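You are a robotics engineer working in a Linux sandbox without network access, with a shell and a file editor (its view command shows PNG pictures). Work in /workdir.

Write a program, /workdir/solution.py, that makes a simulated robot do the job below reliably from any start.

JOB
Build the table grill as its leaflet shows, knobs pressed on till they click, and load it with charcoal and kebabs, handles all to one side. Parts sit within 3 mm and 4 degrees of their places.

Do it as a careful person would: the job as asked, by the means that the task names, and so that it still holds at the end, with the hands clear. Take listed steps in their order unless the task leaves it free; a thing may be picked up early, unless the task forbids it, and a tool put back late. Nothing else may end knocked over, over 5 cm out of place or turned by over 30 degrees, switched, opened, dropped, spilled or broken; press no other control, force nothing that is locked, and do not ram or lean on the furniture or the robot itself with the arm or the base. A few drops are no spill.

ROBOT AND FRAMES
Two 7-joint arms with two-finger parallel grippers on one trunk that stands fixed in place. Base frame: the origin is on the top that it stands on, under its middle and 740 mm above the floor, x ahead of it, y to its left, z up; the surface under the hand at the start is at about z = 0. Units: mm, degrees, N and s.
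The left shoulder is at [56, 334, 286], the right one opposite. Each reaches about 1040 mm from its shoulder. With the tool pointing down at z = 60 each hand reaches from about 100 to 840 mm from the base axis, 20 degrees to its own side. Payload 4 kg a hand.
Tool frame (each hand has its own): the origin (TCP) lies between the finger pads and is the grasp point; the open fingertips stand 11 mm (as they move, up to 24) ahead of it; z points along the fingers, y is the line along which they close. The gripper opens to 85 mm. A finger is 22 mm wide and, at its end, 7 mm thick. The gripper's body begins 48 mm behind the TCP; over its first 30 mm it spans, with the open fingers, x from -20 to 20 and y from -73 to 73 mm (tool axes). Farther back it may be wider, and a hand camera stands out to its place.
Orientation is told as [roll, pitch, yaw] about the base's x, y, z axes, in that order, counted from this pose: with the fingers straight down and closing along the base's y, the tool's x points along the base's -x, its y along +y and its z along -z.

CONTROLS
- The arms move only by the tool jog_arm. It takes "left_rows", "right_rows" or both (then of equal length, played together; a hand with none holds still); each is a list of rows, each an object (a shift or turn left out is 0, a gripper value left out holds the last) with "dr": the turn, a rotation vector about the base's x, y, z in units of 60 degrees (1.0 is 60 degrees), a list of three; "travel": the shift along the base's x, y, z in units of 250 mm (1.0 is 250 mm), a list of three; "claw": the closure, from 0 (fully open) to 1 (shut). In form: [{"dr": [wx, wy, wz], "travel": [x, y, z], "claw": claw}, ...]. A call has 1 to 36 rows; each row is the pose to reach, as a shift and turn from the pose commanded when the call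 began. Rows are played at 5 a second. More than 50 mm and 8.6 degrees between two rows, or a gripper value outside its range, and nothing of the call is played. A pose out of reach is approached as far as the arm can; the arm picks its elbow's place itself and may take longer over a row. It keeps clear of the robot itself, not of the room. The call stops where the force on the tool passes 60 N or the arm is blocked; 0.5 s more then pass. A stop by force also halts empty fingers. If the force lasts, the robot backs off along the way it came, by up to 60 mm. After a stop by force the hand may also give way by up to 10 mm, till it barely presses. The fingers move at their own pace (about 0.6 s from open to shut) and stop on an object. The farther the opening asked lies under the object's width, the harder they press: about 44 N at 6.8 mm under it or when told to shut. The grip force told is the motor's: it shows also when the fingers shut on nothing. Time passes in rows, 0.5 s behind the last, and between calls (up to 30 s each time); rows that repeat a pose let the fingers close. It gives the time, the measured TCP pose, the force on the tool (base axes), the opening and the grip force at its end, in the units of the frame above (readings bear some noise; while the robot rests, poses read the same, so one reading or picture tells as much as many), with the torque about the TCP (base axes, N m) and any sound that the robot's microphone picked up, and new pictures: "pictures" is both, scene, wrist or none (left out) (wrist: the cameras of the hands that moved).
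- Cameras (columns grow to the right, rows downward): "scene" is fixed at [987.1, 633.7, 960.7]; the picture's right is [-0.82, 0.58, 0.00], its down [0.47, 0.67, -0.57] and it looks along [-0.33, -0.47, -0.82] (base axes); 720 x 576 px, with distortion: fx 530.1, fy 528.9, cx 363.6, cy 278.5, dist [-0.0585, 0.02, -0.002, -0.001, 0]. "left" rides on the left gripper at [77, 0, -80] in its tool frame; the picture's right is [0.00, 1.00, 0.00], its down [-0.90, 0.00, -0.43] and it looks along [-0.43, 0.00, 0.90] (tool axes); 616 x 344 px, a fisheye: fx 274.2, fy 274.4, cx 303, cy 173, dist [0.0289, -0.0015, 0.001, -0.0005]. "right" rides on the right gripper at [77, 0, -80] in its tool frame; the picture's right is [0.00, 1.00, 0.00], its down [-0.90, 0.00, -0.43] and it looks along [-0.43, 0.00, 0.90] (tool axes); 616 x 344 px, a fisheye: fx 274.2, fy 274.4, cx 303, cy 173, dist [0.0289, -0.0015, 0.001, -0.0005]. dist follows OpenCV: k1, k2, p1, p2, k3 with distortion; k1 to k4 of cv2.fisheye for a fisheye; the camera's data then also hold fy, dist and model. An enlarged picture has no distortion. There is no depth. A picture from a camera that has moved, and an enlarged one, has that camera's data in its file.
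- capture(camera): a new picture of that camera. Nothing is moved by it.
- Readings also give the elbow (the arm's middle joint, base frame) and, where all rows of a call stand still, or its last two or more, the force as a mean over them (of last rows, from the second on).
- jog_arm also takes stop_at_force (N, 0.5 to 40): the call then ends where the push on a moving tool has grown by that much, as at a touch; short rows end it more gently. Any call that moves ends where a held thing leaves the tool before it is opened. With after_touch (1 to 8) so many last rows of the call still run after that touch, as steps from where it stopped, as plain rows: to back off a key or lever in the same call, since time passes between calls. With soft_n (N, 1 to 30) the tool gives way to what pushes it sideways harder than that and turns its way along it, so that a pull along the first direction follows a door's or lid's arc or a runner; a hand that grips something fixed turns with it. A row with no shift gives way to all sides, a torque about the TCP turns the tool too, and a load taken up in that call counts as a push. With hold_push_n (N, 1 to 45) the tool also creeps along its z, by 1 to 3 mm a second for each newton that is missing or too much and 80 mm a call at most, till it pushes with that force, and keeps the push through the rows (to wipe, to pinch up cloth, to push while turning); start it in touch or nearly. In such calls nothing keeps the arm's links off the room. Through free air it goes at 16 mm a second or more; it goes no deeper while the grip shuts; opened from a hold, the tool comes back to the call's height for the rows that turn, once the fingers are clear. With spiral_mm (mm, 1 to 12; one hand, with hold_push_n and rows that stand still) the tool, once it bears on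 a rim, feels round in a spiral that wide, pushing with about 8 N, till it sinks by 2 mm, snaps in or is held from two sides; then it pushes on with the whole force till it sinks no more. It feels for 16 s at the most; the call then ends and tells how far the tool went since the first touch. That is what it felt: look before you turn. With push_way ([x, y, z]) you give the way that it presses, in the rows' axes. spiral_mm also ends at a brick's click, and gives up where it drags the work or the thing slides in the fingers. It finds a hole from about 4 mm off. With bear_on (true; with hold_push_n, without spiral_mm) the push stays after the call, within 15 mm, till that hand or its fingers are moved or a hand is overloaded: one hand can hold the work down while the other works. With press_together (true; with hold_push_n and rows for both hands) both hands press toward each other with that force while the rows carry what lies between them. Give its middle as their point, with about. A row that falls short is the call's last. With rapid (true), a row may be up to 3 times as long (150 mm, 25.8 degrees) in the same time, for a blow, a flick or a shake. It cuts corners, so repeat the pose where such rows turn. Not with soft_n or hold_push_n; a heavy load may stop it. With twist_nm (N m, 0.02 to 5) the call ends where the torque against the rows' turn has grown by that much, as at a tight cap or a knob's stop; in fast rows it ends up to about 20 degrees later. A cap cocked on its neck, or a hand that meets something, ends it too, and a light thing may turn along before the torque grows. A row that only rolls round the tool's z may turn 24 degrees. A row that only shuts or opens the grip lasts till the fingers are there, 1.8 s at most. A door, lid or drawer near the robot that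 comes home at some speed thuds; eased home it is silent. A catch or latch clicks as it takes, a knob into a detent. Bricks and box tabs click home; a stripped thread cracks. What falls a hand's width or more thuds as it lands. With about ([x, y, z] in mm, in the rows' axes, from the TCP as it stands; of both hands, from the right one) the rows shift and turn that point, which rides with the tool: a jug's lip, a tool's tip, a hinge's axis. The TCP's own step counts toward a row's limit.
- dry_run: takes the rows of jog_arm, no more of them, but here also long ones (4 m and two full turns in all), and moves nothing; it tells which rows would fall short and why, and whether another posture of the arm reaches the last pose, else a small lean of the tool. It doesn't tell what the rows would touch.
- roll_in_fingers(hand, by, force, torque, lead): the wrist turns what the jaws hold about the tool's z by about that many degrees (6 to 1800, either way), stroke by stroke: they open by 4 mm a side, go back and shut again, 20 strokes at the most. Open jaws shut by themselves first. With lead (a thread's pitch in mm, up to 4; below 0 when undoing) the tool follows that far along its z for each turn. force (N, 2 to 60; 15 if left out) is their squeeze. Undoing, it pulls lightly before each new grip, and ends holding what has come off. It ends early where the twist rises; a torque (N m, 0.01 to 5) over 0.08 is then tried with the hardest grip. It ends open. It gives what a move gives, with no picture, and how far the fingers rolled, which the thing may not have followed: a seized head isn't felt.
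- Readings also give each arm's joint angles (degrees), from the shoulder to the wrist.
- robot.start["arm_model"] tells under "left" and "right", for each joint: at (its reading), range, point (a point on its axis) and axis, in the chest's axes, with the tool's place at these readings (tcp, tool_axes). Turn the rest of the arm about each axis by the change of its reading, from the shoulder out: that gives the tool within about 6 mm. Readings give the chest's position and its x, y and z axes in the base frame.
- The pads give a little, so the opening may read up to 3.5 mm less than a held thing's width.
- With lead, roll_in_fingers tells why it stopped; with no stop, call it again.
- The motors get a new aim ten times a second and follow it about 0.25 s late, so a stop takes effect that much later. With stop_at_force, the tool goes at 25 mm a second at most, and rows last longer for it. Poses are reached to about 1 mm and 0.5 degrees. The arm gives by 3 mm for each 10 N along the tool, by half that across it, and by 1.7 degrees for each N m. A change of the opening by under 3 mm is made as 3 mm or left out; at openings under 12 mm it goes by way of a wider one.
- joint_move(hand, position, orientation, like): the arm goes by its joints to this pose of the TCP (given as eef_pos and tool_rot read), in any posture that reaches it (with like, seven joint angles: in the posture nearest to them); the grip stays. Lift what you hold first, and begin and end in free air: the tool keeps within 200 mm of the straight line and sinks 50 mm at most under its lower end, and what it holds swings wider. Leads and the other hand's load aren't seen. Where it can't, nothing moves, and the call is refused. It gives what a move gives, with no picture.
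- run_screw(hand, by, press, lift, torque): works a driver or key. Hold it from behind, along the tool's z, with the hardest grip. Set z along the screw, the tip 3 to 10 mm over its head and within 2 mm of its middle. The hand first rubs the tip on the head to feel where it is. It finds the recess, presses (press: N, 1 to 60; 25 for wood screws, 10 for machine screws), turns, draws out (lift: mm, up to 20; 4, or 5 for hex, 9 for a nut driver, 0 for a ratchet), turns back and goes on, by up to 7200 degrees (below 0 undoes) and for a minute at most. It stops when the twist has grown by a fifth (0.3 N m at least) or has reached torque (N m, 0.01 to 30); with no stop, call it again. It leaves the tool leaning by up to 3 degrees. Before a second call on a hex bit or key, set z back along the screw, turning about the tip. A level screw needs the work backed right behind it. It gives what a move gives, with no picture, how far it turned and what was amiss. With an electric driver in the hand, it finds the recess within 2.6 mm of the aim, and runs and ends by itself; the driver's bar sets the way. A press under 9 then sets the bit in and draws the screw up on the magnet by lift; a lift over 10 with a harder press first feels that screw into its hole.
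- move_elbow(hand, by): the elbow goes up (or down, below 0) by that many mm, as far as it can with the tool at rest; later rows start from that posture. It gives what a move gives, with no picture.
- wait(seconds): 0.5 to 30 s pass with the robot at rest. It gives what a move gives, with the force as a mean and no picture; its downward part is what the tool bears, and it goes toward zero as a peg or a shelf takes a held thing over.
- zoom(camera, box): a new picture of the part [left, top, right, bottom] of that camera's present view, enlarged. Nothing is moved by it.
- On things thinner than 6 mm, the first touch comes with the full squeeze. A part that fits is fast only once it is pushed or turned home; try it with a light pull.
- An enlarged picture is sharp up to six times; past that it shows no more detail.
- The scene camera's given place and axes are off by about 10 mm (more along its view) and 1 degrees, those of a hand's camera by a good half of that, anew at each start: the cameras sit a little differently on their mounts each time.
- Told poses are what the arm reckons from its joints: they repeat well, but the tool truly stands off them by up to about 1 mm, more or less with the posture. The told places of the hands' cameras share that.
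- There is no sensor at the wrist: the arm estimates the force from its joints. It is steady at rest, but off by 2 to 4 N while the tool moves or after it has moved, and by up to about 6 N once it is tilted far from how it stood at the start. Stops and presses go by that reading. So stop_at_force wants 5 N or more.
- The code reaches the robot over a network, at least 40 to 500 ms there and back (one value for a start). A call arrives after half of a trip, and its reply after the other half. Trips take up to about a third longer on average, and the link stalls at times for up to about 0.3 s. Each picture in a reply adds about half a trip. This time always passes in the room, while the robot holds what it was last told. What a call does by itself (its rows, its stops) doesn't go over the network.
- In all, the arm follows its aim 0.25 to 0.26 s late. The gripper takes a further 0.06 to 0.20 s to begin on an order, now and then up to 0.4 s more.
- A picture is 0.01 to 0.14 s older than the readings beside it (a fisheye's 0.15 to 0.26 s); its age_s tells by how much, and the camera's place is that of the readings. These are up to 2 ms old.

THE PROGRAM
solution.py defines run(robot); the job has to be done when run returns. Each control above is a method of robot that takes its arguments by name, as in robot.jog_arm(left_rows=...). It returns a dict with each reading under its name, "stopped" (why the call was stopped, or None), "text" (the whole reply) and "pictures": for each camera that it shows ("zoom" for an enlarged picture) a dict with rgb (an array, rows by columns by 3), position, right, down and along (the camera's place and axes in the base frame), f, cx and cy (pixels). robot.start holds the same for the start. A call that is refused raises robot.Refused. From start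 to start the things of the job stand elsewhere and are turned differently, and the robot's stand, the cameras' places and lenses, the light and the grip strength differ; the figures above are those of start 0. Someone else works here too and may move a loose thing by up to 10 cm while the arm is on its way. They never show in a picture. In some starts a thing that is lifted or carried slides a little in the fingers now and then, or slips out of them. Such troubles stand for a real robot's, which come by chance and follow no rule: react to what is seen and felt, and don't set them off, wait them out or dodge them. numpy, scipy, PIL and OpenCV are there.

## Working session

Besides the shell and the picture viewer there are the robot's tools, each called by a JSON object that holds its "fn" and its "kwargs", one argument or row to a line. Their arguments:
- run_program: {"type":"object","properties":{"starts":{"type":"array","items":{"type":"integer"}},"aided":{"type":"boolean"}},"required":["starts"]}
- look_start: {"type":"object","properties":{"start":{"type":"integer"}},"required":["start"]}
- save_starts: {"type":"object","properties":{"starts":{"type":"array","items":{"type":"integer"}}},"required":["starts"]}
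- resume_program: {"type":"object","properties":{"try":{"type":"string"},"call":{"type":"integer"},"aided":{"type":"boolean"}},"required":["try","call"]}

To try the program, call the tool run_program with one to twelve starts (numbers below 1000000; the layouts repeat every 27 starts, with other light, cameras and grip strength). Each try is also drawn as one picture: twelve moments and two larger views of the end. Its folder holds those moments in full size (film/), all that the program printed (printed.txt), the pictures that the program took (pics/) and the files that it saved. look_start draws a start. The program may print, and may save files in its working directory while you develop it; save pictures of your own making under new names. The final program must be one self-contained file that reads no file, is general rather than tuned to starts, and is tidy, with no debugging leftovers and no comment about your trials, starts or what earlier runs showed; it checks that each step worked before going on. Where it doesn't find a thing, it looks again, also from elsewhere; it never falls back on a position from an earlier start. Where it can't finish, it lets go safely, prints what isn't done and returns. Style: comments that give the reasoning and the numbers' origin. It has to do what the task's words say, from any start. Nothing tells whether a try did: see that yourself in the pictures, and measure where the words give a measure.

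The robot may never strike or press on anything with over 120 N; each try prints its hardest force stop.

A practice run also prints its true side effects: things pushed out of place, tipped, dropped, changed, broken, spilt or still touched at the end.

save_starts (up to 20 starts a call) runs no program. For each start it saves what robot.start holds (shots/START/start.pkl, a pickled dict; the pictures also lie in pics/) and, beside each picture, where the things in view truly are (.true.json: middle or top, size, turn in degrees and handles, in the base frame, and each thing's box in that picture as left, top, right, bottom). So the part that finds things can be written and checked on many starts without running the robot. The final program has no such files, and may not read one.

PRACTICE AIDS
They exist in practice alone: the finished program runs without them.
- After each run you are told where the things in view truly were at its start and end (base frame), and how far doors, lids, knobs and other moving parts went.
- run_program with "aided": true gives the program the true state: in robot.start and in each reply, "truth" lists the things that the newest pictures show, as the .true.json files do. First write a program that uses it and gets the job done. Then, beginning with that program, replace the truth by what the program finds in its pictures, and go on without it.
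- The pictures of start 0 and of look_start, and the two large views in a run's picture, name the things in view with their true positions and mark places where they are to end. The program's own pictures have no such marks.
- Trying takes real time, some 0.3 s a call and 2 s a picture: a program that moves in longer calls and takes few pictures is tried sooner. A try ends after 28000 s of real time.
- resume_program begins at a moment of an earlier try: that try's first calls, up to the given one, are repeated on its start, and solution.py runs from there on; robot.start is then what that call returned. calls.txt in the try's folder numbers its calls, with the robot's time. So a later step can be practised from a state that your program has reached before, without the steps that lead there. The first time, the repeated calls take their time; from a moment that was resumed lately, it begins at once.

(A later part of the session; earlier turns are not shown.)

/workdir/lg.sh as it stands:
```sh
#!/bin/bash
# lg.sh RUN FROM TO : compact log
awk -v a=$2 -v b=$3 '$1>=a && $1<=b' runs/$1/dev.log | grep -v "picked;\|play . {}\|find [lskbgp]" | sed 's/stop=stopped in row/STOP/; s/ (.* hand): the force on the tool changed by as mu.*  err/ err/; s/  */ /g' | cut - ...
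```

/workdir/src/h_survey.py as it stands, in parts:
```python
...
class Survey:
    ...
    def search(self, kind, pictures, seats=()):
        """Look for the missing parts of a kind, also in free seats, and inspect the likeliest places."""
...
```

{"fn": "run_program", "kwargs": {
  "starts": [83,84,85,86,87,88],
  "aided": true
}}

```text
start 83: the program ran to its end; ended at 1147 s after 439 calls; force stops 0; side effects: none; picture: runs/038_start83/film.png
truly, at the start (base frame, mm): black grill frame middle [524.0, 92.0, 60.0], turned 97.0 degrees; steel ash pan middle [754.0, -221.0, 10.0], turned -83.0 degrees; iron coal grate middle [432.0, 405.0, 13.0], turned 86.0 degrees; long grill wall middle [558.0, -266.0, 55.0], turned 96.0 degrees; short grill wall middle [642.0, -257.0, 55.0], turned 96.0 degrees; long grill wall middle [516.0, -270.0, 55.0], turned 96.0 degrees; short grill wall middle [600.0, -261.0, 55.0], turned 96.0 degrees; charcoal briquette middle [602.0, -101.0, 14.0], turned -99.0 degrees; charcoal briquette middle [666.0, 32.0, 14.0], turned 90.0 degrees; charcoal briquette middle [726.0, 214.0, 14.0], turned -8.0 degrees; charcoal briquette middle [709.0, 110.0, 14.0], turned -164.0 degrees; charcoal briquette middle [790.0, 183.0, 14.0], turned -12.0 degrees; seekh kebab middle [698.0, 336.0, 16.0], turned 92.0 degrees; seekh kebab middle [696.0, 392.0, 16.0], turned 92.0 degrees; seekh kebab middle [694.0, 448.0, 16.0], turned 92.0 degrees; seekh kebab middle [692.0, 504.0, 16.0], turned 92.0 degrees
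truly, at the end (base frame, mm): black grill frame middle [524.0, 92.0, 60.0], turned 97.0 degrees; steel ash pan middle [524.0, 93.0, 28.0], turned -83.0 degrees; iron coal grate middle [525.0, 93.0, 45.0], turned 97.0 degrees; long grill wall middle [589.0, 100.0, 63.0], turned -83.0 degrees; short grill wall middle [539.0, -31.0, 63.0], turned -173.0 degrees; long grill wall middle [460.0, 84.0, 63.0], turned -83.0 degrees; short grill wall middle [509.0, 216.0, 63.0], turned -173.0 degrees; charcoal briquette middle [534.0, 10.0, 56.0], turned 97.0 degrees; charcoal briquette middle [525.0, 92.0, 56.0], turned -83.0 degrees; charcoal briquette middle [529.0, 51.0, 56.0], turned -83.0 degrees; charcoal briquette middle [515.0, 176.0, 56.0], turned -83.0 degrees; charcoal briquette middle [520.0, 134.0, 56.0], turned -83.0 degrees; seekh kebab middle [541.0, 119.0, 98.0], turned 97.0 degrees; seekh kebab middle [553.0, 21.0, 98.0], turned 97.0 degrees; seekh kebab middle [536.0, 170.0, 98.0], turned 97.0 degrees; seekh kebab middle [547.0, 70.0, 98.0], turned 97.0 degrees
Trouble: the right arm was stopped in row 6 (right hand): the held thing left the tool
Trouble: a kebab isn't where it was
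The grill is built and loaded.
real 1473 s, cpu 144 s, 439 calls

start 84: the program ran to its end; ended at 856 s after 362 calls; force stops 0; side effects: none; picture: runs/038_start84/film.png
truly, at the start (base frame, mm): black grill frame middle [496.0, 108.0, 60.0], turned -91.0 degrees; steel ash pan middle [777.0, -234.0, 10.0], turned 89.0 degrees; iron coal grate middle [371.0, 387.0, 13.0], turned 168.0 degrees; long grill wall middle [547.0, -205.0, 55.0], turned 97.0 degrees; short grill wall middle [630.0, -194.0, 55.0], turned 97.0 degrees; long grill wall middle [505.0, -210.0, 55.0], turned 97.0 degrees; short grill wall middle [588.0, -200.0, 55.0], turned 97.0 degrees; charcoal briquette middle [762.0, -71.0, 14.0], turned -19.0 degrees; charcoal briquette middle [693.0, 60.0, 14.0], turned 36.0 degrees; charcoal briquette middle [774.0, 39.0, 14.0], turned 117.0 degrees; charcoal briquette middle [717.0, 223.0, 14.0], turned 116.0 degrees; charcoal briquette middle [786.0, 122.0, 14.0], turned -76.0 degrees; seekh kebab middle [697.0, 319.0, 16.0], turned 99.0 degrees; seekh kebab middle [688.0, 374.0, 16.0], turned 99.0 degrees; seekh kebab middle [680.0, 429.0, 16.0], turned 99.0 degrees; seekh kebab middle [671.0, 485.0, 16.0], turned 99.0 degrees
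truly, at the end (base frame, mm): black grill frame middle [496.0, 108.0, 60.0], turned -91.0 degrees; steel ash pan middle [496.0, 109.0, 28.0], turned 89.0 degrees; iron coal grate middle [497.0, 108.0, 45.0], turned 89.0 degrees; long grill wall middle [431.0, 110.0, 63.0], turned -91.0 degrees; short grill wall middle [494.0, -17.0, 63.0], turned 179.0 degrees; long grill wall middle [562.0, 108.0, 63.0], turned -91.0 degrees; short grill wall middle [499.0, 233.0, 63.0], turned -1.0 degrees; charcoal briquette middle [497.0, 151.0, 56.0], turned 89.0 degrees; charcoal briquette middle [496.0, 66.0, 56.0], turned -91.0 degrees; charcoal briquette middle [499.0, 193.0, 56.0], turned 89.0 degrees; charcoal briquette middle [495.0, 24.0, 56.0], turned 89.0 degrees; charcoal briquette middle [497.0, 109.0, 56.0], turned 89.0 degrees; seekh kebab middle [517.0, 134.0, 98.0], turned 89.0 degrees; seekh kebab middle [518.0, 183.0, 98.0], turned 89.0 degrees; seekh kebab middle [515.0, 33.0, 98.0], turned 89.0 degrees; seekh kebab middle [516.0, 83.0, 98.0], turned 88.0 degrees
The grill is built and loaded.
real 1219 s, cpu 122 s, 362 calls

start 85: the program ran to its end; ended at 1055 s after 473 calls; force stops 0; side effects: none; picture: runs/038_start85/film.png
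truly, at the start (base frame, mm): black grill frame middle [551.0, 76.0, 60.0], turned 84.0 degrees; steel ash pan middle [760.0, -193.0, 10.0], turned 97.0 degrees; iron coal grate middle [464.0, 415.0, 13.0], turned 85.0 degrees; long grill wall middle [547.0, -265.0, 55.0], turned 125.0 degrees; short grill wall middle [616.0, -218.0, 55.0], turned 125.0 degrees; long grill wall middle [513.0, -289.0, 55.0], turned 125.0 degrees; short grill wall middle [582.0, -242.0, 55.0], turned 125.0 degrees; charcoal briquette middle [808.0, -8.0, 14.0], turned 130.0 degrees; charcoal briquette middle [713.0, -13.0, 14.0], turned -72.0 degrees; charcoal briquette middle [776.0, 57.0, 14.0], turned 95.0 degrees; charcoal briquette middle [690.0, 145.0, 14.0], turned 84.0 degrees; charcoal briquette middle [759.0, 204.0, 14.0], turned 97.0 degrees; seekh kebab middle [671.0, 283.0, 16.0], turned 88.0 degrees; seekh kebab middle [673.0, 339.0, 16.0], turned 88.0 degrees; seekh kebab middle [675.0, 395.0, 16.0], turned 88.0 degrees; seekh kebab middle [677.0, 451.0, 16.0], turned 88.0 degrees
truly, at the end (base frame, mm): black grill frame middle [515.0, 94.0, 60.0], turned 101.0 degrees; steel ash pan middle [515.0, 94.0, 28.0], turned 101.0 degrees; iron coal grate middle [515.0, 93.0, 45.0], turned -79.0 degrees; long grill wall middle [451.0, 82.0, 63.0], turned -79.0 degrees; short grill wall middle [490.0, 217.0, 63.0], turned -169.0 degrees; long grill wall middle [578.0, 107.0, 63.0], turned -79.0 degrees; short grill wall middle [539.0, -29.0, 63.0], turned -169.0 degrees; charcoal briquette middle [523.0, 52.0, 56.0], turned 102.0 degrees; charcoal briquette middle [514.0, 94.0, 56.0], turned -79.0 degrees; charcoal briquette middle [507.0, 135.0, 56.0], turned -79.0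 degrees; charcoal briquette middle [532.0, 11.0, 56.0], turned -78.0 degrees; charcoal briquette middle [499.0, 176.0, 56.0], turned -79.0 degrees; seekh kebab middle [539.0, 75.0, 98.0], turned 101.0 degrees; seekh kebab middle [549.0, 26.0, 98.0], turned 101.0 degrees; seekh kebab middle [519.0, 171.0, 98.0], turned 101.0 degrees; seekh kebab middle [529.0, 123.0, 98.0], turned 101.0 degrees
Trouble: a grate isn't where it was
Trouble: a grate is no longer in the fingers as it was
Trouble: the left arm was stopped in row 10 (left hand): the held thing left the tool
The grill is built and loaded.
real 1508 s, cpu 192 s, 473 calls

start 86: the program ran to its end; ended at 760 s after 363 calls; force stops 0; side effects: none; picture: runs/038_start86/film.png
truly, at the start (base frame, mm): black grill frame middle [550.0, 94.0, 60.0], turned 90.0 degrees; steel ash pan middle [751.0, -251.0, 10.0], turned 81.0 degrees; iron coal grate middle [382.0, 427.0, 13.0], turned -85.0 degrees; long grill wall middle [443.0, -219.0, 55.0], turned 93.0 degrees; short grill wall middle [527.0, -215.0, 55.0], turned 93.0 degrees; long grill wall middle [401.0, -221.0, 55.0], turned 93.0 degrees; short grill wall middle [485.0, -217.0, 55.0], turned 93.0 degrees; charcoal briquette middle [679.0, 12.0, 14.0], turned -105.0 degrees; charcoal briquette middle [727.0, -71.0, 14.0], turned 84.0 degrees; charcoal briquette middle [776.0, 28.0, 14.0], turned 111.0 degrees; charcoal briquette middle [774.0, 130.0, 14.0], turned 112.0 degrees; charcoal briquette middle [731.0, 222.0, 14.0], turned 120.0 degrees; seekh kebab middle [671.0, 326.0, 16.0], turned 102.0 degrees; seekh kebab middle [659.0, 381.0, 16.0], turned 102.0 degrees; seekh kebab middle [647.0, 435.0, 16.0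], turned 102.0 degrees; seekh kebab middle [635.0, 490.0, 16.0], turned 102.0 degrees
truly, at the end (base frame, mm): black grill frame middle [550.0, 94.0, 60.0], turned 90.0 degrees; steel ash pan middle [550.0, 94.0, 28.0], turned 90.0 degrees; iron coal grate middle [551.0, 94.0, 45.0], turned 90.0 degrees; long grill wall middle [615.0, 94.0, 63.0], turned 90.0 degrees; short grill wall middle [551.0, -30.0, 63.0], turned 180.0 degrees; long grill wall middle [485.0, 93.0, 63.0], turned -90.0 degrees; short grill wall middle [549.0, 220.0, 63.0], turned 0.0 degrees; charcoal briquette middle [549.0, 136.0, 56.0], turned 90.0 degrees; charcoal briquette middle [550.0, 11.0, 56.0], turned -90.0 degrees; charcoal briquette middle [550.0, 178.0, 56.0], turned 90.0 degrees; charcoal briquette middle [550.0, 94.0, 56.0], turned 91.0 degrees; charcoal briquette middle [550.0, 52.0, 56.0], turned 90.0 degrees; seekh kebab middle [571.0, 69.0, 98.0], turned 90.0 degrees; seekh kebab middle [571.0, 19.0, 98.0], turned 90.0 degrees; seekh kebab middle [570.0, 170.0, 98.0], turned 91.0 degrees; seekh kebab middle [570.0, 119.0, 98.0], turned 90.0 degrees
The grill is built and loaded.
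real 1091 s, cpu 121 s, 363 calls

start 87: the program ran to its end; ended at 921 s after 409 calls; force stops 0; side effects: none; picture: runs/038_start87/film.png
truly, at the start (base frame, mm): black grill frame middle [550.0, 80.0, 60.0], turned 90.0 degrees; steel ash pan middle [720.0, -277.0, 10.0], turned -88.0 degrees; iron coal grate middle [458.0, 439.0, 13.0], turned 88.0 degrees; long grill wall middle [536.0, -256.0, 55.0], turned 82.0 degrees; short grill wall middle [619.0, -267.0, 55.0], turned 82.0 degrees; long grill wall middle [494.0, -250.0, 55.0], turned 82.0 degrees; short grill wall middle [577.0, -261.0, 55.0], turned 82.0 degrees; charcoal briquette middle [827.0, 9.0, 14.0], turned -171.0 degrees; charcoal briquette middle [775.0, 169.0, 14.0], turned 130.0 degrees; charcoal briquette middle [680.0, 65.0, 14.0], turned 105.0 degrees; charcoal briquette middle [771.0, -77.0, 14.0], turned -21.0 degrees; charcoal briquette middle [700.0, -17.0, 14.0], turned 14.0 degrees; seekh kebab middle [714.0, 277.0, 16.0], turned 89.0 degrees; seekh kebab middle [714.0, 333.0, 16.0], turned 89.0 degrees; seekh kebab middle [715.0, 389.0, 16.0], turned 89.0 degrees; seekh kebab middle [716.0, 445.0, 16.0], turned 89.0 degrees
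truly, at the end (base frame, mm): black grill frame middle [550.0, 80.0, 60.0], turned 90.0 degrees; steel ash pan middle [550.0, 80.0, 28.0], turned 90.0 degrees; iron coal grate middle [550.0, 79.0, 45.0], turned 90.0 degrees; long grill wall middle [615.0, 80.0, 63.0], turned 90.0 degrees; short grill wall middle [551.0, -45.0, 63.0], turned 180.0 degrees; long grill wall middle [485.0, 79.0, 63.0], turned -90.0 degrees; short grill wall middle [550.0, 205.0, 63.0], turned 180.0 degrees; charcoal briquette middle [550.0, 165.0, 56.0], turned 90.0 degrees; charcoal briquette middle [551.0, -4.0, 56.0], turned 90.0 degrees; charcoal briquette middle [551.0, 124.0, 56.0], turned -90.0 degrees; charcoal briquette middle [549.0, 80.0, 56.0], turned 90.0 degrees; charcoal briquette middle [550.0, 37.0, 56.0], turned -90.0 degrees; seekh kebab middle [570.0, 55.0, 98.0], turned 90.0 degrees; seekh kebab middle [570.0, 6.0, 98.0], turned 90.0 degrees; seekh kebab middle [570.0, 155.0, 98.0], turned 90.0 degrees; seekh kebab middle [570.0, 105.0, 98.0], turned 90.0 degrees
Trouble: the left arm was stopped in row 6 (left hand): the held thing left the tool
The grill is built and loaded.
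real 1278 s, cpu 134 s, 409 calls

start 88: the program ran to its end; ended at 924 s after 409 calls; force stops 0; side effects: none; picture: runs/038_start88/film.png
truly, at the start (base frame, mm): black grill frame middle [554.0, 63.0, 60.0], turned 90.0 degrees; steel ash pan middle [752.0, -245.0, 10.0], turned 104.0 degrees; iron coal grate middle [403.0, 387.0, 13.0], turned 11.0 degrees; long grill wall middle [547.0, -252.0, 55.0], turned 84.0 degrees; short grill wall middle [630.0, -261.0, 55.0], turned 84.0 degrees; long grill wall middle [505.0, -248.0, 55.0], turned 84.0 degrees; short grill wall middle [589.0, -257.0, 55.0], turned 84.0 degrees; charcoal briquette middle [679.0, -11.0, 14.0], turned -120.0 degrees; charcoal briquette middle [776.0, 5.0, 14.0], turned 108.0 degrees; charcoal briquette middle [800.0, 103.0, 14.0], turned 76.0 degrees; charcoal briquette middle [684.0, 87.0, 14.0], turned -109.0 degrees; charcoal briquette middle [734.0, 160.0, 14.0], turned 97.0 degrees; seekh kebab middle [691.0, 328.0, 16.0], turned 84.0 degrees; seekh kebab middle [697.0, 384.0, 16.0], turned 84.0 degrees; seekh kebab middle [702.0, 440.0, 16.0], turned 84.0 degrees; seekh kebab middle [708.0, 495.0, 16.0], turned 84.0 degrees
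truly, at the end (base frame, mm): black grill frame middle [554.0, 63.0, 60.0], turned 90.0 degrees; steel ash pan middle [553.0, 63.0, 28.0], turned 90.0 degrees; iron coal grate middle [554.0, 64.0, 45.0], turned -90.0 degrees; long grill wall middle [489.0, 64.0, 63.0], turned -90.0 degrees; short grill wall middle [554.0, -61.0, 63.0], turned 179.0 degrees; long grill wall middle [619.0, 63.0, 63.0], turned 90.0 degrees; short grill wall middle [554.0, 189.0, 63.0], turned 180.0 degrees; charcoal briquette middle [554.0, 106.0, 56.0], turned -91.0 degrees; charcoal briquette middle [553.0, 21.0, 56.0], turned -90.0 degrees; charcoal briquette middle [555.0, 148.0, 56.0], turned -90.0 degrees; charcoal briquette middle [554.0, 63.0, 56.0], turned 90.0 degrees; charcoal briquette middle [554.0, -20.0, 56.0], turned 90.0 degrees; seekh kebab middle [574.0, -11.0, 98.0], turned 89.0 degrees; seekh kebab middle [573.0, 88.0, 98.0], turned 89.0 degrees; seekh kebab middle [575.0, 139.0, 98.0], turned 89.0 degrees; seekh kebab middle [574.0, 39.0, 98.0], turned 89.0 degrees
Trouble: the left arm was stopped in row 6 (left hand): the held thing left the tool
The grill is built and loaded.
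real 1331 s, cpu 151 s, 409 calls
```

```bash
cd /workdir && ./lg.sh 038_start85 50 200 210 | head -90
```

```text
 54 calibrated [550.7 75.6 -0.0 | 84.3 0.0] ['[0.8 -1.3 0.0]', '[-0.8 1.3 0.0]']
 56 leaflet ['[354.4 79.1 0.0 | -0.1 0.0]']
 56 suggest long wall 0 0.52[512.2 -289.9 124.7] 0.49[546.4 -265.6 124.8] 0.33[540.3 -330.2 124.7]
 56 suggest short wall 0 0.68[614.8 -218.3 125.1] 0.65[581.2 -241.6 125.0] 0.31[627.9 -211.4 110.8]
 56 suggest grate 0 0.86[465.0 414.4 85.3] 0.66[463.8 398.6 85.3]
 56 suggest pan 0 0.76[760.0 -194.7 97.4] 0.49[678.3 340.7 175.7]
 56 suggest kebab 0 0.76[658.2 451.7 -2.1] 0.76[653.8 339.8 -2.1] 0.75[651.8 283.8 -2.1] 0.73[656.1 395.7 -2.1] 0.57[658.3 451.7 177.8]
 56 suggest briquette 0 0.80[713.9 -13.6 18.3] 0.80[690.2 145.7 173.4] 0.76[809.1 -7.7 39.1] 0.75[759.9 204.3 6.6] 0.74[776.8 57.2 4.9] 0.47[766.7 56.3 4.5]
 56 suggest knob 0 0.74[423.9 90.6 30.0] 0.74[398.9 183.8 120.0] 0.71[697.2 89.5 60.0] 0.69[829.7 182.8 60.0]
 56 PICK pan right [760.0 -194.7 0.0 | 97.4 0.0] lean 0 / 0 w 1.6 cpu 40
 58 locate 1.6 [1.2 0.9 -0.0] 0.98/99 across 1.00
 59 play r [9.0] err [0.5 0.4 0.0] F [0.1 -0.8 1.2] M [1.1 0.7 0.8] gap 22.6 G 0
 60 locate 0.9 [0.0 -0.8 0.0] 0.91/81 across 1.00
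 61 to [0.0 0.0 18.0 | 0.0 0.0]
 62 ~ steel ash pan [550.0 76.0 141.0 84.0 1.0]
 64 measure in hand [0.4 -0.6 -0.7 0.7 0.0 0.1] F [-0.3 -0.6 -1.7] frame [-1.2 1.0 -1.2 0.0] 0.96/83 0.97/195 0.98/112 0.88/549 
 65 ~ steel ash pan [550.0 75.0 136.0 84.0 0.0]
 66 ~ steel ash pan [551.0 75.0 28.0 84.0 0.0]
 66 play r [9.0] err [0.5 0.8 2.8] F [-1.3 -1.6 4.9] M [0.4 1.3 1.5] gap 3.0 G 26
 70 measure SEATED [-1.0 0.6 0.2 -0.1 0.3 0.1] TRUE [-1.1 0.9 0.0] (meas [-1.0 0.6 0.2]) tilt 0 frame [1.3 -1.1 1.2 -0.0] 1.00/117 0.90/429 0.91/125 0.89/563 
 70 PICK grate left [465.0 414.4 0.0 | -94.7 0.0] lean 0 / 0 w 3 cpu 43
 73 locate 1.8 [-0.3 -1.7 -0.0] 1.00/171 across 1.00
 74 ~ iron coal grate [388.0 436.0 13.0 86.0 0.0]
 74 play l [9.0] err [0.1 0.3 -0.0] F [0.6 1.3 0.9] M [-1.9 1.6 2.5] gap 21.5 G 0
 75 TROUBLE in locate a grate isn't where it was 0.21/82 0.23
 96 frame again [0.0 0.0 0.0 0.0 0.0 0.0] 0.84
 96 suggest grate 0 0.83[388.6 434.8 86.1] 0.55[390.9 462.4 86.3]
 96 suggest grate 15 0.56[399.0 442.0 85.5] 0.47[402.0 483.0 86.4]
105 inspect True grate [388.6 434.8 0.0 | 86.1 0.0] -> [387.4 435.8 0.4 | 86.1 0.3] 1.00/144 0.92/144 1.00/144 across 0.94 tone 1.00 merit 746 clear True cpu 59
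105 PICK grate left [387.4 435.8 0.4 | -93.9 0.3] lean 6 / 6 w 3 cpu 61
107 locate 0.4 [0.0 0.0 -0.1] 1.00/118 across 1.00
108 play l [9.0] err [-0.5 0.5 0.5] F [0.6 1.0 1.2] M [-2.0 1.4 1.5] gap 21.8 G 0
109 locate 0.1 [-0.0 -0.0 0.0] 1.00/101 across 1.00
110 to [0.0 0.0 32.0 | 180.0 0.0]
111 ~ iron coal grate [553.0 75.0 133.0 85.0 10.0]
113 measure in hand [-1.9 -0.3 -2.9 -0.1 -2.7 -0.4] F [-0.3 0.4 -4.3] frame [1.1 -0.2 0.2 0.0] 0.80/99 0.83/235 0.36/98 0.88/495 
114 ~ iron coal grate [553.0 72.0 124.0 84.0 10.0]
115 ~ iron coal grate [550.0 74.0 45.0 84.0 0.0]
115 play l [9.0] STOP 34 err [-0.2 0.8 8.6] F [0.6 0.4 -1.2] M [-0.3 -0.3 0.8] gap 3.0 G 25
116 play l [9.0] STOP 4 err [-0.2 0.8 8.6] F [-0.8 -0.2 -2.2] M [1.0 -1.6 1.8] gap 3.0 G 26
117 ~ iron coal grate [554.0 72.0 129.0 85.0 11.0]
119 measure in hand [-1.6 -0.0 -1.1 -0.8 -1.5 -0.5] F [0.1 1.3 -4.7] frame [-0.8 0.0 -0.0 -0.1] 0.83/140 0.79/224 0.34/98 0.87/491 
120 ~ iron coal grate [553.0 66.0 123.0 85.0 12.0]
121 ~ iron coal grate [550.0 68.0 50.0 84.0 1.0]
121 play l [9.0] STOP 31 err [-0.6 -0.8 16.8] F [-0.7 0.7 -3.1] M [-1.0 0.8 0.6] gap 3.0 G 26
122 play l [9.0] STOP 6 err [0.2 -0.5 14.1] F [0.7 0.9 -2.4] M [-2.4 2.5 0.3] gap 3.3 G 26
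123 ~ iron coal grate [558.0 68.0 119.0 84.0 21.0]
125 measure in hand [-3.0 0.1 -2.1 -0.9 0.5 -0.3] F [0.3 0.3 -5.6] frame [-1.9 3.4 -0.1 0.2] 0.58/96 0.55/214 0.39/98 0.87/480 LOST
125 measure in hand [-0.0 -0.0 0.0 0.0 -0.0 -0.0] F [0.3 0.3 -5.6] frame [-0.0 0.0 0.0 0.0] 0.62/87 0.55/253 0.31/100 0.87/481 LOST
125 TROUBLE in seat a grate is no longer in the fingers as it was 0.62/87 0.55/253 0.31/100 0.87/481 0.69
125 down at [387.4 435.8 0.4 | -94.0 0.3]
126 ~ black grill frame [515.0 94.0 60.0 101.0 0.0]
126 ~ steel ash pan [515.0 94.0 28.0 101.0 0.0]
126 ~ iron coal grate [484.0 289.0 34.0 94.0 11.0]
126 TROUBLE in drive the left arm was stopped in row 10 (left hand): the held thing left the tool; the commanded pose is now the me 0.62/87 0.55/253 0.31/100 0.87/481 0.69
156 frame again [16.3 34.6 -0.1 0.0 0.0 16.8] 0.88
156 suggest grate 0 0.58[482.9 289.1 92.6] 0.47[483.7 268.5 92.0]
156 suggest grate 15 0.50[484.8 271.4 92.1] 0.48[484.7 292.4 93.5]
165 inspect True grate [482.9 289.1 0.0 | 92.6 0.0] -> [484.4 285.7 21.6 | 93.7 11.3] 0.79/139 0.86/144 0.93/138 across 0.83 tone 1.00 merit 704 clear True cpu 79
165 PICK grate left [484.4 285.7 21.6 | -86.3 11.3] lean 5 / 6 w 3 cpu 81
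167 locate 1.4 [-1.3 0.2 -0.1] 0.96/119 across 0.91
168 play l [9.0] err [-0.0 0.0 0.7] F [0.3 0.8 1.3] M [-0.7 0.6 1.1] gap 21.8 G 0
169 locate 1.0 [1.0 -0.0 -0.0] 0.82/113 across 1.00
170 to [0.0 0.0 32.0 | 0.0 0.0]
171 ~ iron coal grate [515.0 95.0 144.0 -79.0 2.0]
173 measure in hand [1.1 0.4 0.3 1.3 -0.6 0.0] F [0.2 0.9 -4.4] frame [-0.3 0.0 0.5 0.1] 0.87/106 0.82/240 0.89/120 0.86/567 
174 ~ iron coal grate [515.0 95.0 140.0 -79.0 0.0]
175 ~ iron coal grate [515.0 93.0 45.0 -79.0 0.0]
175 play l [9.0] err [-0.1 -0.7 0.7] F [0.2 0.7 -2.5] M [-0.9 2.7 1.8] gap 3.3 G 26
179 measure SEATED [-0.8 0.5 0.0 0.1 0.0 -0.2] TRUE [-1.0 0.2 -3.0] (meas [-0.8 0.5 0.0]) tilt 0 frame [0.0 0.4 -0.4 -0.0] 0.80/122 0.88/422 0.94/136 0.88/681 
179 PICK long wall right [512.2 -289.9 10.0 | -55.3 0.0] lean 18 / 18 w 3 cpu 84
182 locate 0.9 [0.6 0.4 0.1] 0.99/173 across 0.98
183 play r [9.0] err [0.1 -0.2 -0.1] F [-0.4 -0.7 1.9] M [1.4 1.0 1.2] gap 22.6 G 0
184 locate 1.1 [-1.1 0.1 -0.0] 0.95/176 across 0.96
185 to [0.0 -65.0 18.0 | 0.0 0.0]
186 ~ long grill wall [578.0 106.0 177.0 -78.0 0.0]
188 measure in hand [1.0 -0.2 -0.7 -0.0 0.0 0.1] F [1.9 -0.5 -2.1] frame [-0.1 -0.4 -0.5 -0.0] 0.99/134 1.00/285 0.98/178 0.87/649 
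189 ~ long grill wall [579.0 107.0 171.0 -78.0 0.0]
190 ~ long grill wall [579.0 108.0 63.0 -79.0 0.0]
190 play r [9.0] err [0.2 1.2 2.0] F [1.2 -1.2 2.4] M [2.8 2.8 -0.4] gap 3.0 G 26
194 measure SEATED [0.5 -0.1 0.8 0.0 0.1 -0.0] TRUE [1.7 0.5 0.0] (meas [0.6 -0.1 0.8]) tilt 0 frame [0.8 -0.3 0.6 0.0] 1.00/176 0.91/326 0.95/177 0.87/509 
194 PICK long wall right [546.4 -265.6 10.0 | 124.8 0.0] lean 0 / 0 w 3 cpu 86
196 locate 0.5 [-0.1 -0.4 0.1] 0.99/194 across 0.99
197 play r [9.0] err [0.0 0.0 -0.2] F [0.1 -0.2 1.5] M [-1.2 0.9 0.4] gap 21.8 G 0
198 locate 0.1 [0.1 -0.0 0.0] 0.94/156 across 0.99
199 to [0.0 65.0 18.0 | 180.0 0.0]
200 ~ long grill wall [451.0 82.0 171.0 -79.0 0.0]
```

View /workdir/runs/038_start85/film.png

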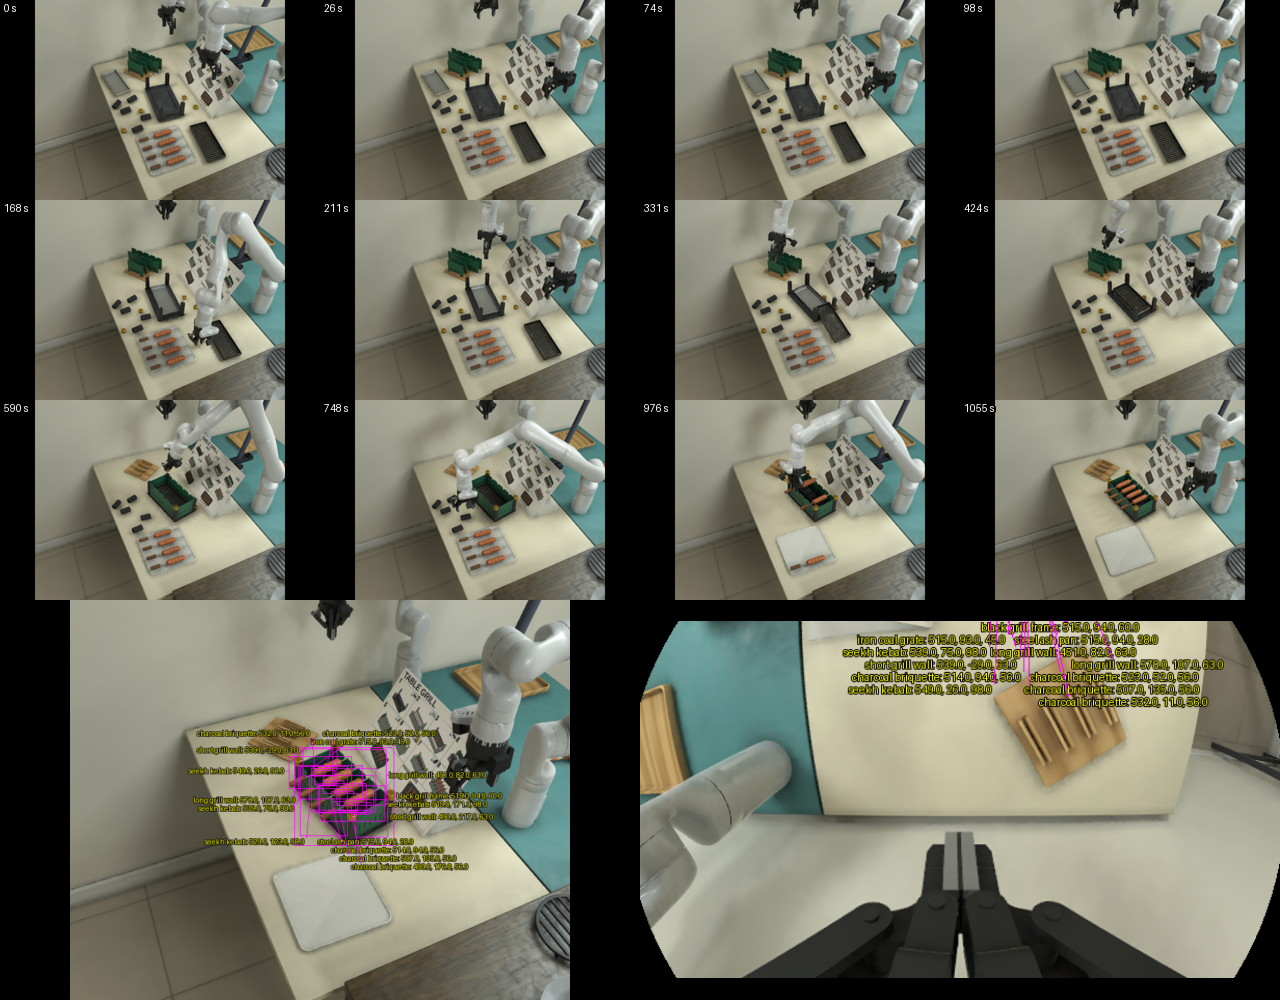

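```bash
cd /workdir && cat > t77.py <<'E'
import glob,re,numpy as np,collections
N=collections.Counter();S=collections.defaultdict(list)
for f in sorted(glob.glob('runs/0[23][0-9]_start*/dev.log')):
    kind=None;last=''
    if f[5:8]<'024': continue
    for l in open(f):
        m=re.search(r'PICK ((?:long |short )?\w+)',l)
        if m: kind=m[1];first=True
        if '   ~ ' in l: last=l.split('~')[1].strip()
        m=re.search(r'measure in hand \[(.*?)\].*frame \[.*?\] (.*)',l)
        if m and first:
            first=False;v=np.array(m[1].split(),float);N[kind]+=1
            sup=[x for x in m[2].split() if '/' in x];n=len(sup)//2
            s=[float(sup[0].split('/')[0]),float(sup[n].split('/')[0])];S[kind].append(s)
            if np.abs(v[:3]).max()>3 or np.abs(v[3:]).max()>3.5 or min(s)<.6 or 'LOST' in l: print(f[5:-8],l.split()[0],kind,m[1],sup[0],sup[n],'LOST'*('LOST' in l),'|',last)
print(N)
for k,s in S.items(): print(k,np.percentile(s,[1,5,50],axis=0).T.round(2).tolist())
E
python t77.py | cut -c1-170
```

```text
024_start12 122 grate -0.4 0.5 3.4 1.7 0.1 -0.2 0.99/103 1.00/82  | iron coal grate [565.0 103.0 141.0 -89.0 2.0]
024_start18 398 kebab -1.7 0.2 0.4 -0.6 3.7 0.1 0.87/69 0.80/285  | seekh kebab [570.0 105.0 146.0 90.0 3.0]
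024_start19 195 grate 5.0 -0.8 -0.1 -0.7 -0.0 -0.1 0.99/85 0.99/90  | iron coal grate [484.0 78.0 144.0 76.0 1.0]
024_start19 359 short wall -1.0 0.1 7.8 -0.3 0.2 -0.2 1.00/97 1.00/134  | short grill wall [453.0 -46.0 169.0 -14.0 0.0]
024_start19 552 briquette 3.1 0.5 -0.4 -0.6 -2.8 -0.3 0.74/78 0.88/82  | charcoal briquette [482.0 76.0 150.0 76.0 2.0]
028_start47 324 briquette -0.8 0.5 3.6 -0.5 0.9 -0.2 0.96/75 0.93/85  | charcoal briquette [550.0 123.0 151.0 90.0 1.0]
028_start47 378 briquette 0.8 -0.0 3.4 0.0 0.5 -0.2 0.96/92 0.96/84  | charcoal briquette [550.0 -5.0 150.0 90.0 1.0]
028_start47 416 kebab -0.1 -0.2 -0.7 0.2 4.8 -0.3 0.90/59 0.88/284  | seekh kebab [570.0 155.0 147.0 90.0 4.0]
028_start53 114 grate -2.3 -0.1 8.2 -2.8 -0.2 -1.0 0.63/109 0.73/85  | iron coal grate [524.0 68.0 123.0 87.0 19.0]
028_start53 302 briquette 2.5 -0.1 5.2 -0.1 -8.3 0.2 0.98/91 0.86/305  | charcoal briquette [519.0 112.0 149.0 -91.0 8.0]
028_start53 350 kebab -0.9 0.2 0.6 -0.3 4.2 0.1 0.91/64 0.88/321  | seekh kebab [538.0 -8.0 146.0 89.0 4.0]
028_start54 344 briquette -0.1 0.0 5.6 -0.1 0.4 -0.2 0.82/102 0.90/84  | charcoal briquette [520.0 144.0 150.0 -86.0 0.0]
028_start54 367 briquette -0.3 0.0 3.7 0.2 1.7 -0.2 0.84/91 0.88/84  | charcoal briquette [517.0 184.0 149.0 -85.0 2.0]
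029_start58 346 long wall -0.1 0.3 3.6 0.2 -0.1 0.1 0.99/102 0.97/202  | long grill wall [486.0 83.0 172.0 -96.0 0.0]
030_start65 256 briquette 0.6 0.0 3.5 0.5 -0.8 -0.0 0.97/76 1.00/68  | charcoal briquette [549.0 13.0 151.0 87.0 1.0]
030_start65 271 briquette -1.1 0.3 3.8 -0.1 -0.3 -0.2 0.93/88 0.92/76  | charcoal briquette [559.0 183.0 149.0 -93.0 0.0]
031_start62 119 short wall -4.4 0.3 -0.1 -0.1 -0.1 -0.2 0.96/67 0.99/112  | short grill wall [566.0 234.0 177.0 180.0 0.0]
031_start64 325 kebab -1.4 0.1 0.1 -0.2 4.7 -0.1 0.95/62 0.87/289  | seekh kebab [557.0 139.0 146.0 89.0 4.0]
031_start66 77 grate 3.2 0.5 -1.5 -0.7 -0.3 0.1 0.96/113 0.93/121  | iron coal grate [563.0 98.0 145.0 -89.0 1.0]
031_start66 150 knob 0.3 0.2 -1.7 -0.1 0.3 -0.0 1.00/26 0.42/12  | short grill wall [567.0 -23.0 63.0 -179.0 0.0]
031_start66 352 kebab -1.9 -0.3 -0.2 0.6 4.7 -0.5 0.89/66 0.85/281  | seekh kebab [583.0 126.0 146.0 91.0 4.0]
034_start41 352 kebab 3.5 -0.1 -1.0 0.2 -0.2 0.5 0.77/64 0.94/279  | seekh kebab [571.0 88.0 153.0 86.0 0.0]
034_start44 316 briquette 1.2 0.1 3.7 -0.1 -2.0 0.2 0.99/92 0.96/56  | charcoal briquette [541.0 56.0 150.0 90.0 2.0]
035_start74 154 grate -0.1 -0.8 5.1 -4.4 0.1 0.1 1.00/109 0.97/121  | iron coal grate [549.0 81.0 136.0 90.0 5.0]
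035_start74 199 short wall 3.8 0.1 2.1 0.3 -2.2 0.2 0.95/132 0.99/99  | short grill wall [551.0 205.0 174.0 0.0 3.0]
035_start78 152 grate 4.0 0.4 5.8 -0.6 -0.2 -0.3 0.56/85 0.67/124  | iron coal grate [456.0 105.0 132.0 -93.0 8.0]
035_start78 616 kebab -1.1 0.1 1.0 0.2 4.0 -0.2 0.98/54 0.76/304  | seekh kebab [483.0 178.0 145.0 86.0 4.0]
036_start74 190 long wall 0.6 0.3 3.6 0.6 -0.2 0.1 1.00/109 1.00/208  | long grill wall [485.0 81.0 174.0 -90.0 0.0]
036_start74 205 short wall 4.2 -0.1 2.5 -0.1 -3.2 -0.0 0.94/122 0.99/100  | short grill wall [552.0 206.0 174.0 0.0 4.0]
038_start83 341 kebab -2.6 0.3 0.8 -0.6 4.9 -0.2 0.93/67 0.87/314  | seekh kebab [552.0 20.0 145.0 97.0 5.0]
038_start85 113 grate -1.9 -0.3 -2.9 -0.1 -2.7 -0.4 0.80/99 0.36/98  | iron coal grate [553.0 75.0 133.0 85.0 10.0]
038_start85 202 long wall 0.3 -0.4 5.4 0.3 -0.2 0.2 0.99/118 0.98/202  | long grill wall [451.0 82.0 171.0 -79.0 0.0]
038_start88 346 kebab -1.2 -0.3 -0.6 0.7 4.4 -0.2 0.92/62 0.89/295  | seekh kebab [575.0 139.0 146.0 90.0 4.0]
038_start88 374 kebab -2.6 -0.3 -0.0 0.9 4.4 -0.3 0.88/64 0.87/248  | seekh kebab [573.0 38.0 147.0 89.0 4.0]
Counter({'briquette': 219, 'knob': 185, 'kebab': 153, 'long wall': 108, 'short wall': 106, 'pan': 65, 'grate': 60})
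pan [[0.81, 0.86, 0.95], [0.8, 0.91, 0.99]]
grate [[0.6, 0.8, 0.99], [0.54, 0.79, 0.96]]
long wall [[0.93, 0.94, 1.0], [0.94, 0.95, 0.99]]
short wall [[0.91, 0.94, 0.99], [0.79, 0.92, 0.98]]
knob [[0.94, 1.0, 1.0], [0.6, 0.75, 1.0]]
briquette [[0.82, 0.88, 0.97], [0.77, 0.83, 0.94]]
kebab [[0.8, 0.83, 0.89], [0.78, 0.81, 0.87]]
```

```bash
cd /workdir && ls runs/038_start85/fits | sed -n 1,30p | tr '\n' ' '; cp runs/038_start85/fits/0113_held.jpg view/h.jpg; python -c "
import cv2;a=cv2.imread('view/h.jpg');print(a.shape);cv2.imwrite('view/v.png',a)"
```

```text
0061_pick.jpg 0064_held.jpg 0070_seated4.jpg 0075_trouble.jpg 0105_inspect.jpg 0110_pick.jpg 0113_held.jpg 0119_held.jpg 0125_held.jpg 0125_trouble.jpg 0126_trouble.jpg 0165_inspect.jpg 0170_pick.jpg 0173_held.jpg 0179_seated4.jpg 0185_pick.jpg 0188_held.jpg 0194_seated4.jpg 0199_pick.jpg 0202_held.jpg 0208_seated4.jpg 0213_pick.jpg 0216_held.jpg 0222_seated4.jpg 0227_pick.jpg 0230_held.jpg 0236_seated4.jpg 0241_pick.jpg 0244_held.jpg 0259_pick.jpg (616, 1336, 3)
```

View /workdir/view/v.png

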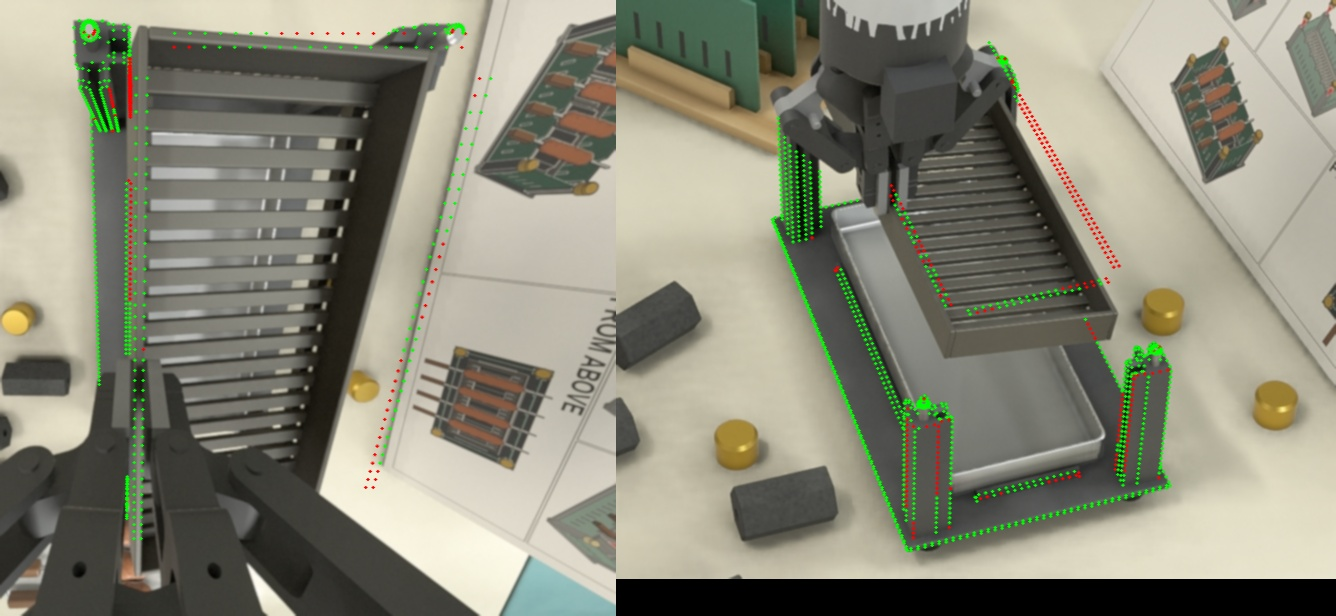

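```bash
cd /workdir && ./lg.sh 028_start53 105 140 200 | head -30; echo; ./lg.sh 035_start78 150 162 200; echo;  ./lg.sh 035_start74 152 162 200; ls runs/028_start53; sed -n 1,97p src/a_geometry.py
```

```text
105 inspect True grate [524.4 429.1 0.0 | 92.7 0.0] -> [526.2 430.1 4.6 | 93.0 5.6] 0.98/144 0.99/144 0.77/144 tone 0.99 merits [788] cpu 48
105 PICK grate left [526.2 430.1 4.6 | 93.0 5.6] lean 8 / 6 w 3 cpu 50
108 locate 0.5 [0.4 0.2 0.0] 0.97/119 across 0.93
109 play l [9.0] err [0.5 -0.2 -0.2] F [-0.4 -1.6 1.7] M [3.4 -0.9 -0.7] gap 21.6 G 0
110 locate 0.5 [-0.0 0.5 -0.0] 1.00/102 across 1.00
111 to [0.0 0.0 32.0 | 180.0 0.0]
112 ~ iron coal grate [524.0 68.0 123.0 87.0 19.0]
114 measure in hand [-2.3 -0.1 8.2 -2.8 -0.2 -1.0] F [-0.5 0.0 -4.4] frame [0.4 -0.0 0.1 0.0] 0.63/109 0.82/248 0.73/85 0.88/557 
115 ~ iron coal grate [524.0 71.0 128.0 87.0 16.0]
116 ~ iron coal grate [518.0 69.0 47.0 88.0 1.0]
116 play l [9.0] err [0.6 -0.3 1.1] F [-0.9 -1.6 1.7] M [-0.7 -3.0 -0.8] gap 3.2 G 33
120 measure SEATED [-1.8 0.1 0.1 0.0 -0.1 -0.3] TRUE [2.0 0.0 -3.0] (meas [1.8 -0.1 0.1]) tilt 0 frame [-0.2 -0.1 -0.3 -0.0] 0.62/119 0.98/395 0.99/118 0.88/520 
120 PICK long wall right [572.5 -210.8 10.0 | 89.7 0.0] lean 6 / 6 w 3 cpu 53
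123 locate 0.7 [-0.3 -0.6 -0.0] 1.00/152 across 1.00
124 play r [9.0] err [-0.7 0.5 0.5] F [1.2 -0.9 -2.8] M [2.5 0.9 0.4] gap 22.0 G 0
125 locate 0.2 [-0.0 -0.2 -0.0] 1.00/116 across 1.00
126 to [0.0 -65.0 18.0 | 0.0 0.0]
127 ~ long grill wall [583.0 66.0 177.0 89.0 1.0]
129 measure in hand [0.9 0.3 -0.1 0.1 0.0 -0.0] F [0.9 -1.9 -2.9] frame [0.3 -0.3 -0.1 -0.0] 0.99/109 1.00/289 0.98/184 0.88/595 
130 ~ long grill wall [583.0 65.0 171.0 89.0 0.0]
131 ~ long grill wall [584.0 66.0 63.0 89.0 0.0]
131 play r [9.0] err [0.2 -0.2 1.4] F [0.5 -2.2 -1.0] M [6.4 0.1 -0.9] gap 2.8 G 32
135 measure SEATED [0.2 0.1 0.5 0.2 -0.1 0.0] TRUE [0.1 -0.0 0.0] (meas [0.1 -0.0 0.5]) tilt 0 frame [0.1 0.4 -0.3 -0.0] 1.00/152 0.88/307 0.99/174 0.86/481 
135 PICK long wall right [530.9 -210.3 10.0 | 89.7 0.0] lean 0 / 0 w 3 cpu 54
137 locate 0.7 [-0.4 0.3 -0.1] 1.00/195 across 1.00
138 play r [9.0] err [-0.1 -0.4 0.0] F [1.5 -2.4 0.0] M [1.7 1.2 1.3] gap 22.0 G 0
139 locate 0.3 [-0.1 -0.2 0.0] 1.00/104 across 1.00
140 to [0.0 65.0 18.0 | 180.0 0.0]

150 ~ iron coal grate [456.0 105.0 132.0 -93.0 8.0]
152 measure in hand [4.0 0.4 5.8 -0.6 -0.2 -0.3] F [-1.1 3.1 -3.0] frame [0.2 0.1 0.8 -0.1] 0.56/85 0.95/109 0.67/124 0.91/569 
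153 ~ iron coal grate [455.0 101.0 134.0 -94.0 8.0]
154 ~ iron coal grate [458.0 102.0 47.0 -94.0 1.0]
154 play l [9.0] err [1.0 1.1 2.9] F [-2.0 5.9 3.2] M [-6.7 -1.2 0.3] gap 2.8 G 28
158 measure SEATED [-1.5 -0.5 0.3 -0.0 0.1 -0.1] TRUE [-1.9 -1.1 -3.0] (meas [-1.5 -0.5 0.3]) tilt 0 frame [-0.0 0.0 -0.7 -0.0] 0.75/116 0.88/373 0.99/136 0.90/643 
158 PICK long wall right [578.0 -257.9 10.0 | 100.8 0.0] lean 6 / 6 w 3 cpu 74
161 locate 0.8 [0.5 -0.3 -0.1] 0.88/233 across 0.92
162 play r [9.0] err [-0.6 -0.4 -0.1] F [-1.9 0.3 1.6] M [-0.5 -3.5 1.5] gap 22.0 G 0

152 ~ iron coal grate [549.0 81.0 136.0 90.0 5.0]
154 measure in hand [-0.1 -0.8 5.1 -4.4 0.1 0.1] F [-1.1 -1.6 -2.5] frame [0.4 -0.0 0.1 0.1] 1.00/109 0.96/135 0.97/121 0.91/560 
155 ~ iron coal grate [550.0 81.0 141.0 90.0 1.0]
156 ~ iron coal grate [550.0 81.0 45.0 90.0 0.0]
156 play l [9.0] err [-0.7 -0.0 0.9] F [-0.8 0.1 -1.8] M [-1.2 -0.2 0.1] gap 3.6 G 27
160 measure SEATED [0.2 0.1 0.2 -0.2 0.0 -0.2] TRUE [1.0 0.0 -3.0] (meas [0.2 0.2 0.2]) tilt 0 frame [0.2 -0.1 -0.6 -0.0] 0.99/122 0.99/394 0.89/140 0.91/720 
160 PICK long wall right [484.7 -204.6 10.0 | 82.6 0.0] lean 18 / 18 w 3 cpu 72
calls.txt
dev.log
film
film.png
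fits
printed.txt
solution.py
trace.pkl
import copy
import functools
import itertools

import cv2
import numpy as np
from scipy.ndimage import map_coordinates
from scipy.spatial import ConvexHull
from scipy.spatial.transform import Rotation

# ----------------------------------------------------------------------------
# Poses are 4 x 4 matrices; lengths are in mm and angles in degrees.
# ----------------------------------------------------------------------------
UP, LEVEL = np.array([0.0, 0.0, 1.0]), np.array([1.0, 1.0, 0.0])


def pose(x=0.0, y=0.0, z=0.0, yaw=0.0):
    c, s = np.cos(np.radians(yaw)), np.sin(np.radians(yaw))
    return np.array([[c, -s, 0, x], [s, c, 0, y], [0, 0, 1, z], [0, 0, 0, 1.0]])


def from_axes(axes, origin=(0, 0, 0)):
    T = np.eye(4)
    T[:3, :3], T[:3, 3] = axes, origin
    return T


def twist(v):
    """The pose of a shift v[:3] and a rotation vector v[3:]."""
    return from_axes(cv2.Rodrigues(np.radians(np.array(v[3:6], float)))[0], v[:3])


def turn(x=0.0, y=0.0, z=0.0):
    return twist([0, 0, 0, x, y, z])


inverse = np.linalg.inv  # a mere transpose would let rounding errors grow with each update


def apply(T, points):
    return np.asarray(points, float) @ T[:3, :3].T + T[:3, 3]


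def shifted(T, by):
    return pose(*by) @ T


def rotation_vector(R):
    return Rotation.from_matrix(R[:3, :3]).as_rotvec(degrees=True)


def yaw_of(T):
    return np.degrees(np.arctan2(T[1, 0], T[0, 0]))


def tilt_of(T):
    """How far a pose's z axis is from the vertical, either way up."""
    return np.degrees(np.arccos(np.clip(abs(T[2, 2]), 0, 1)))


def wrap(angle, period=360.0):
    return (angle + period / 2) % period - period / 2


def unit(v):
    return v / np.maximum(np.linalg.norm(v, axis=-1, keepdims=True), 1e-9)


def difference(A, B):
    """The twist, in A's own axes, that leads from pose A to pose B."""
    D = inverse(A) @ B
    return np.r_[D[:3, 3], rotation_vector(D)]


def apart(A, B):
    """Distance and angle between two poses."""
    return np.linalg.norm(A[:3, 3] - B[:3, 3]), np.linalg.norm(rotation_vector(A @ inverse(B)))


# ----------------------------------------------------------------------------
# Shapes are unions of convex solids, each given by its corner points.
# ----------------------------------------------------------------------------
def box(xs, ys, zs):
    return np.array(list(itertools.product(xs, ys, zs)), float)


def lathe(profile, centre=(0, 0), sides=24):
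    """A solid of revolution about z, from (radius, z) pairs."""
    a = np.linspace(0, 2 * np.pi, sides, endpoint=False)
    return np.array([(centre[0] + r * np.cos(t), centre[1] + r * np.sin(t), z)
                     for r, z in profile for t in a])


def bounding_box(corners):
    return box(*zip(corners.min(0), corners.max(0)))
```

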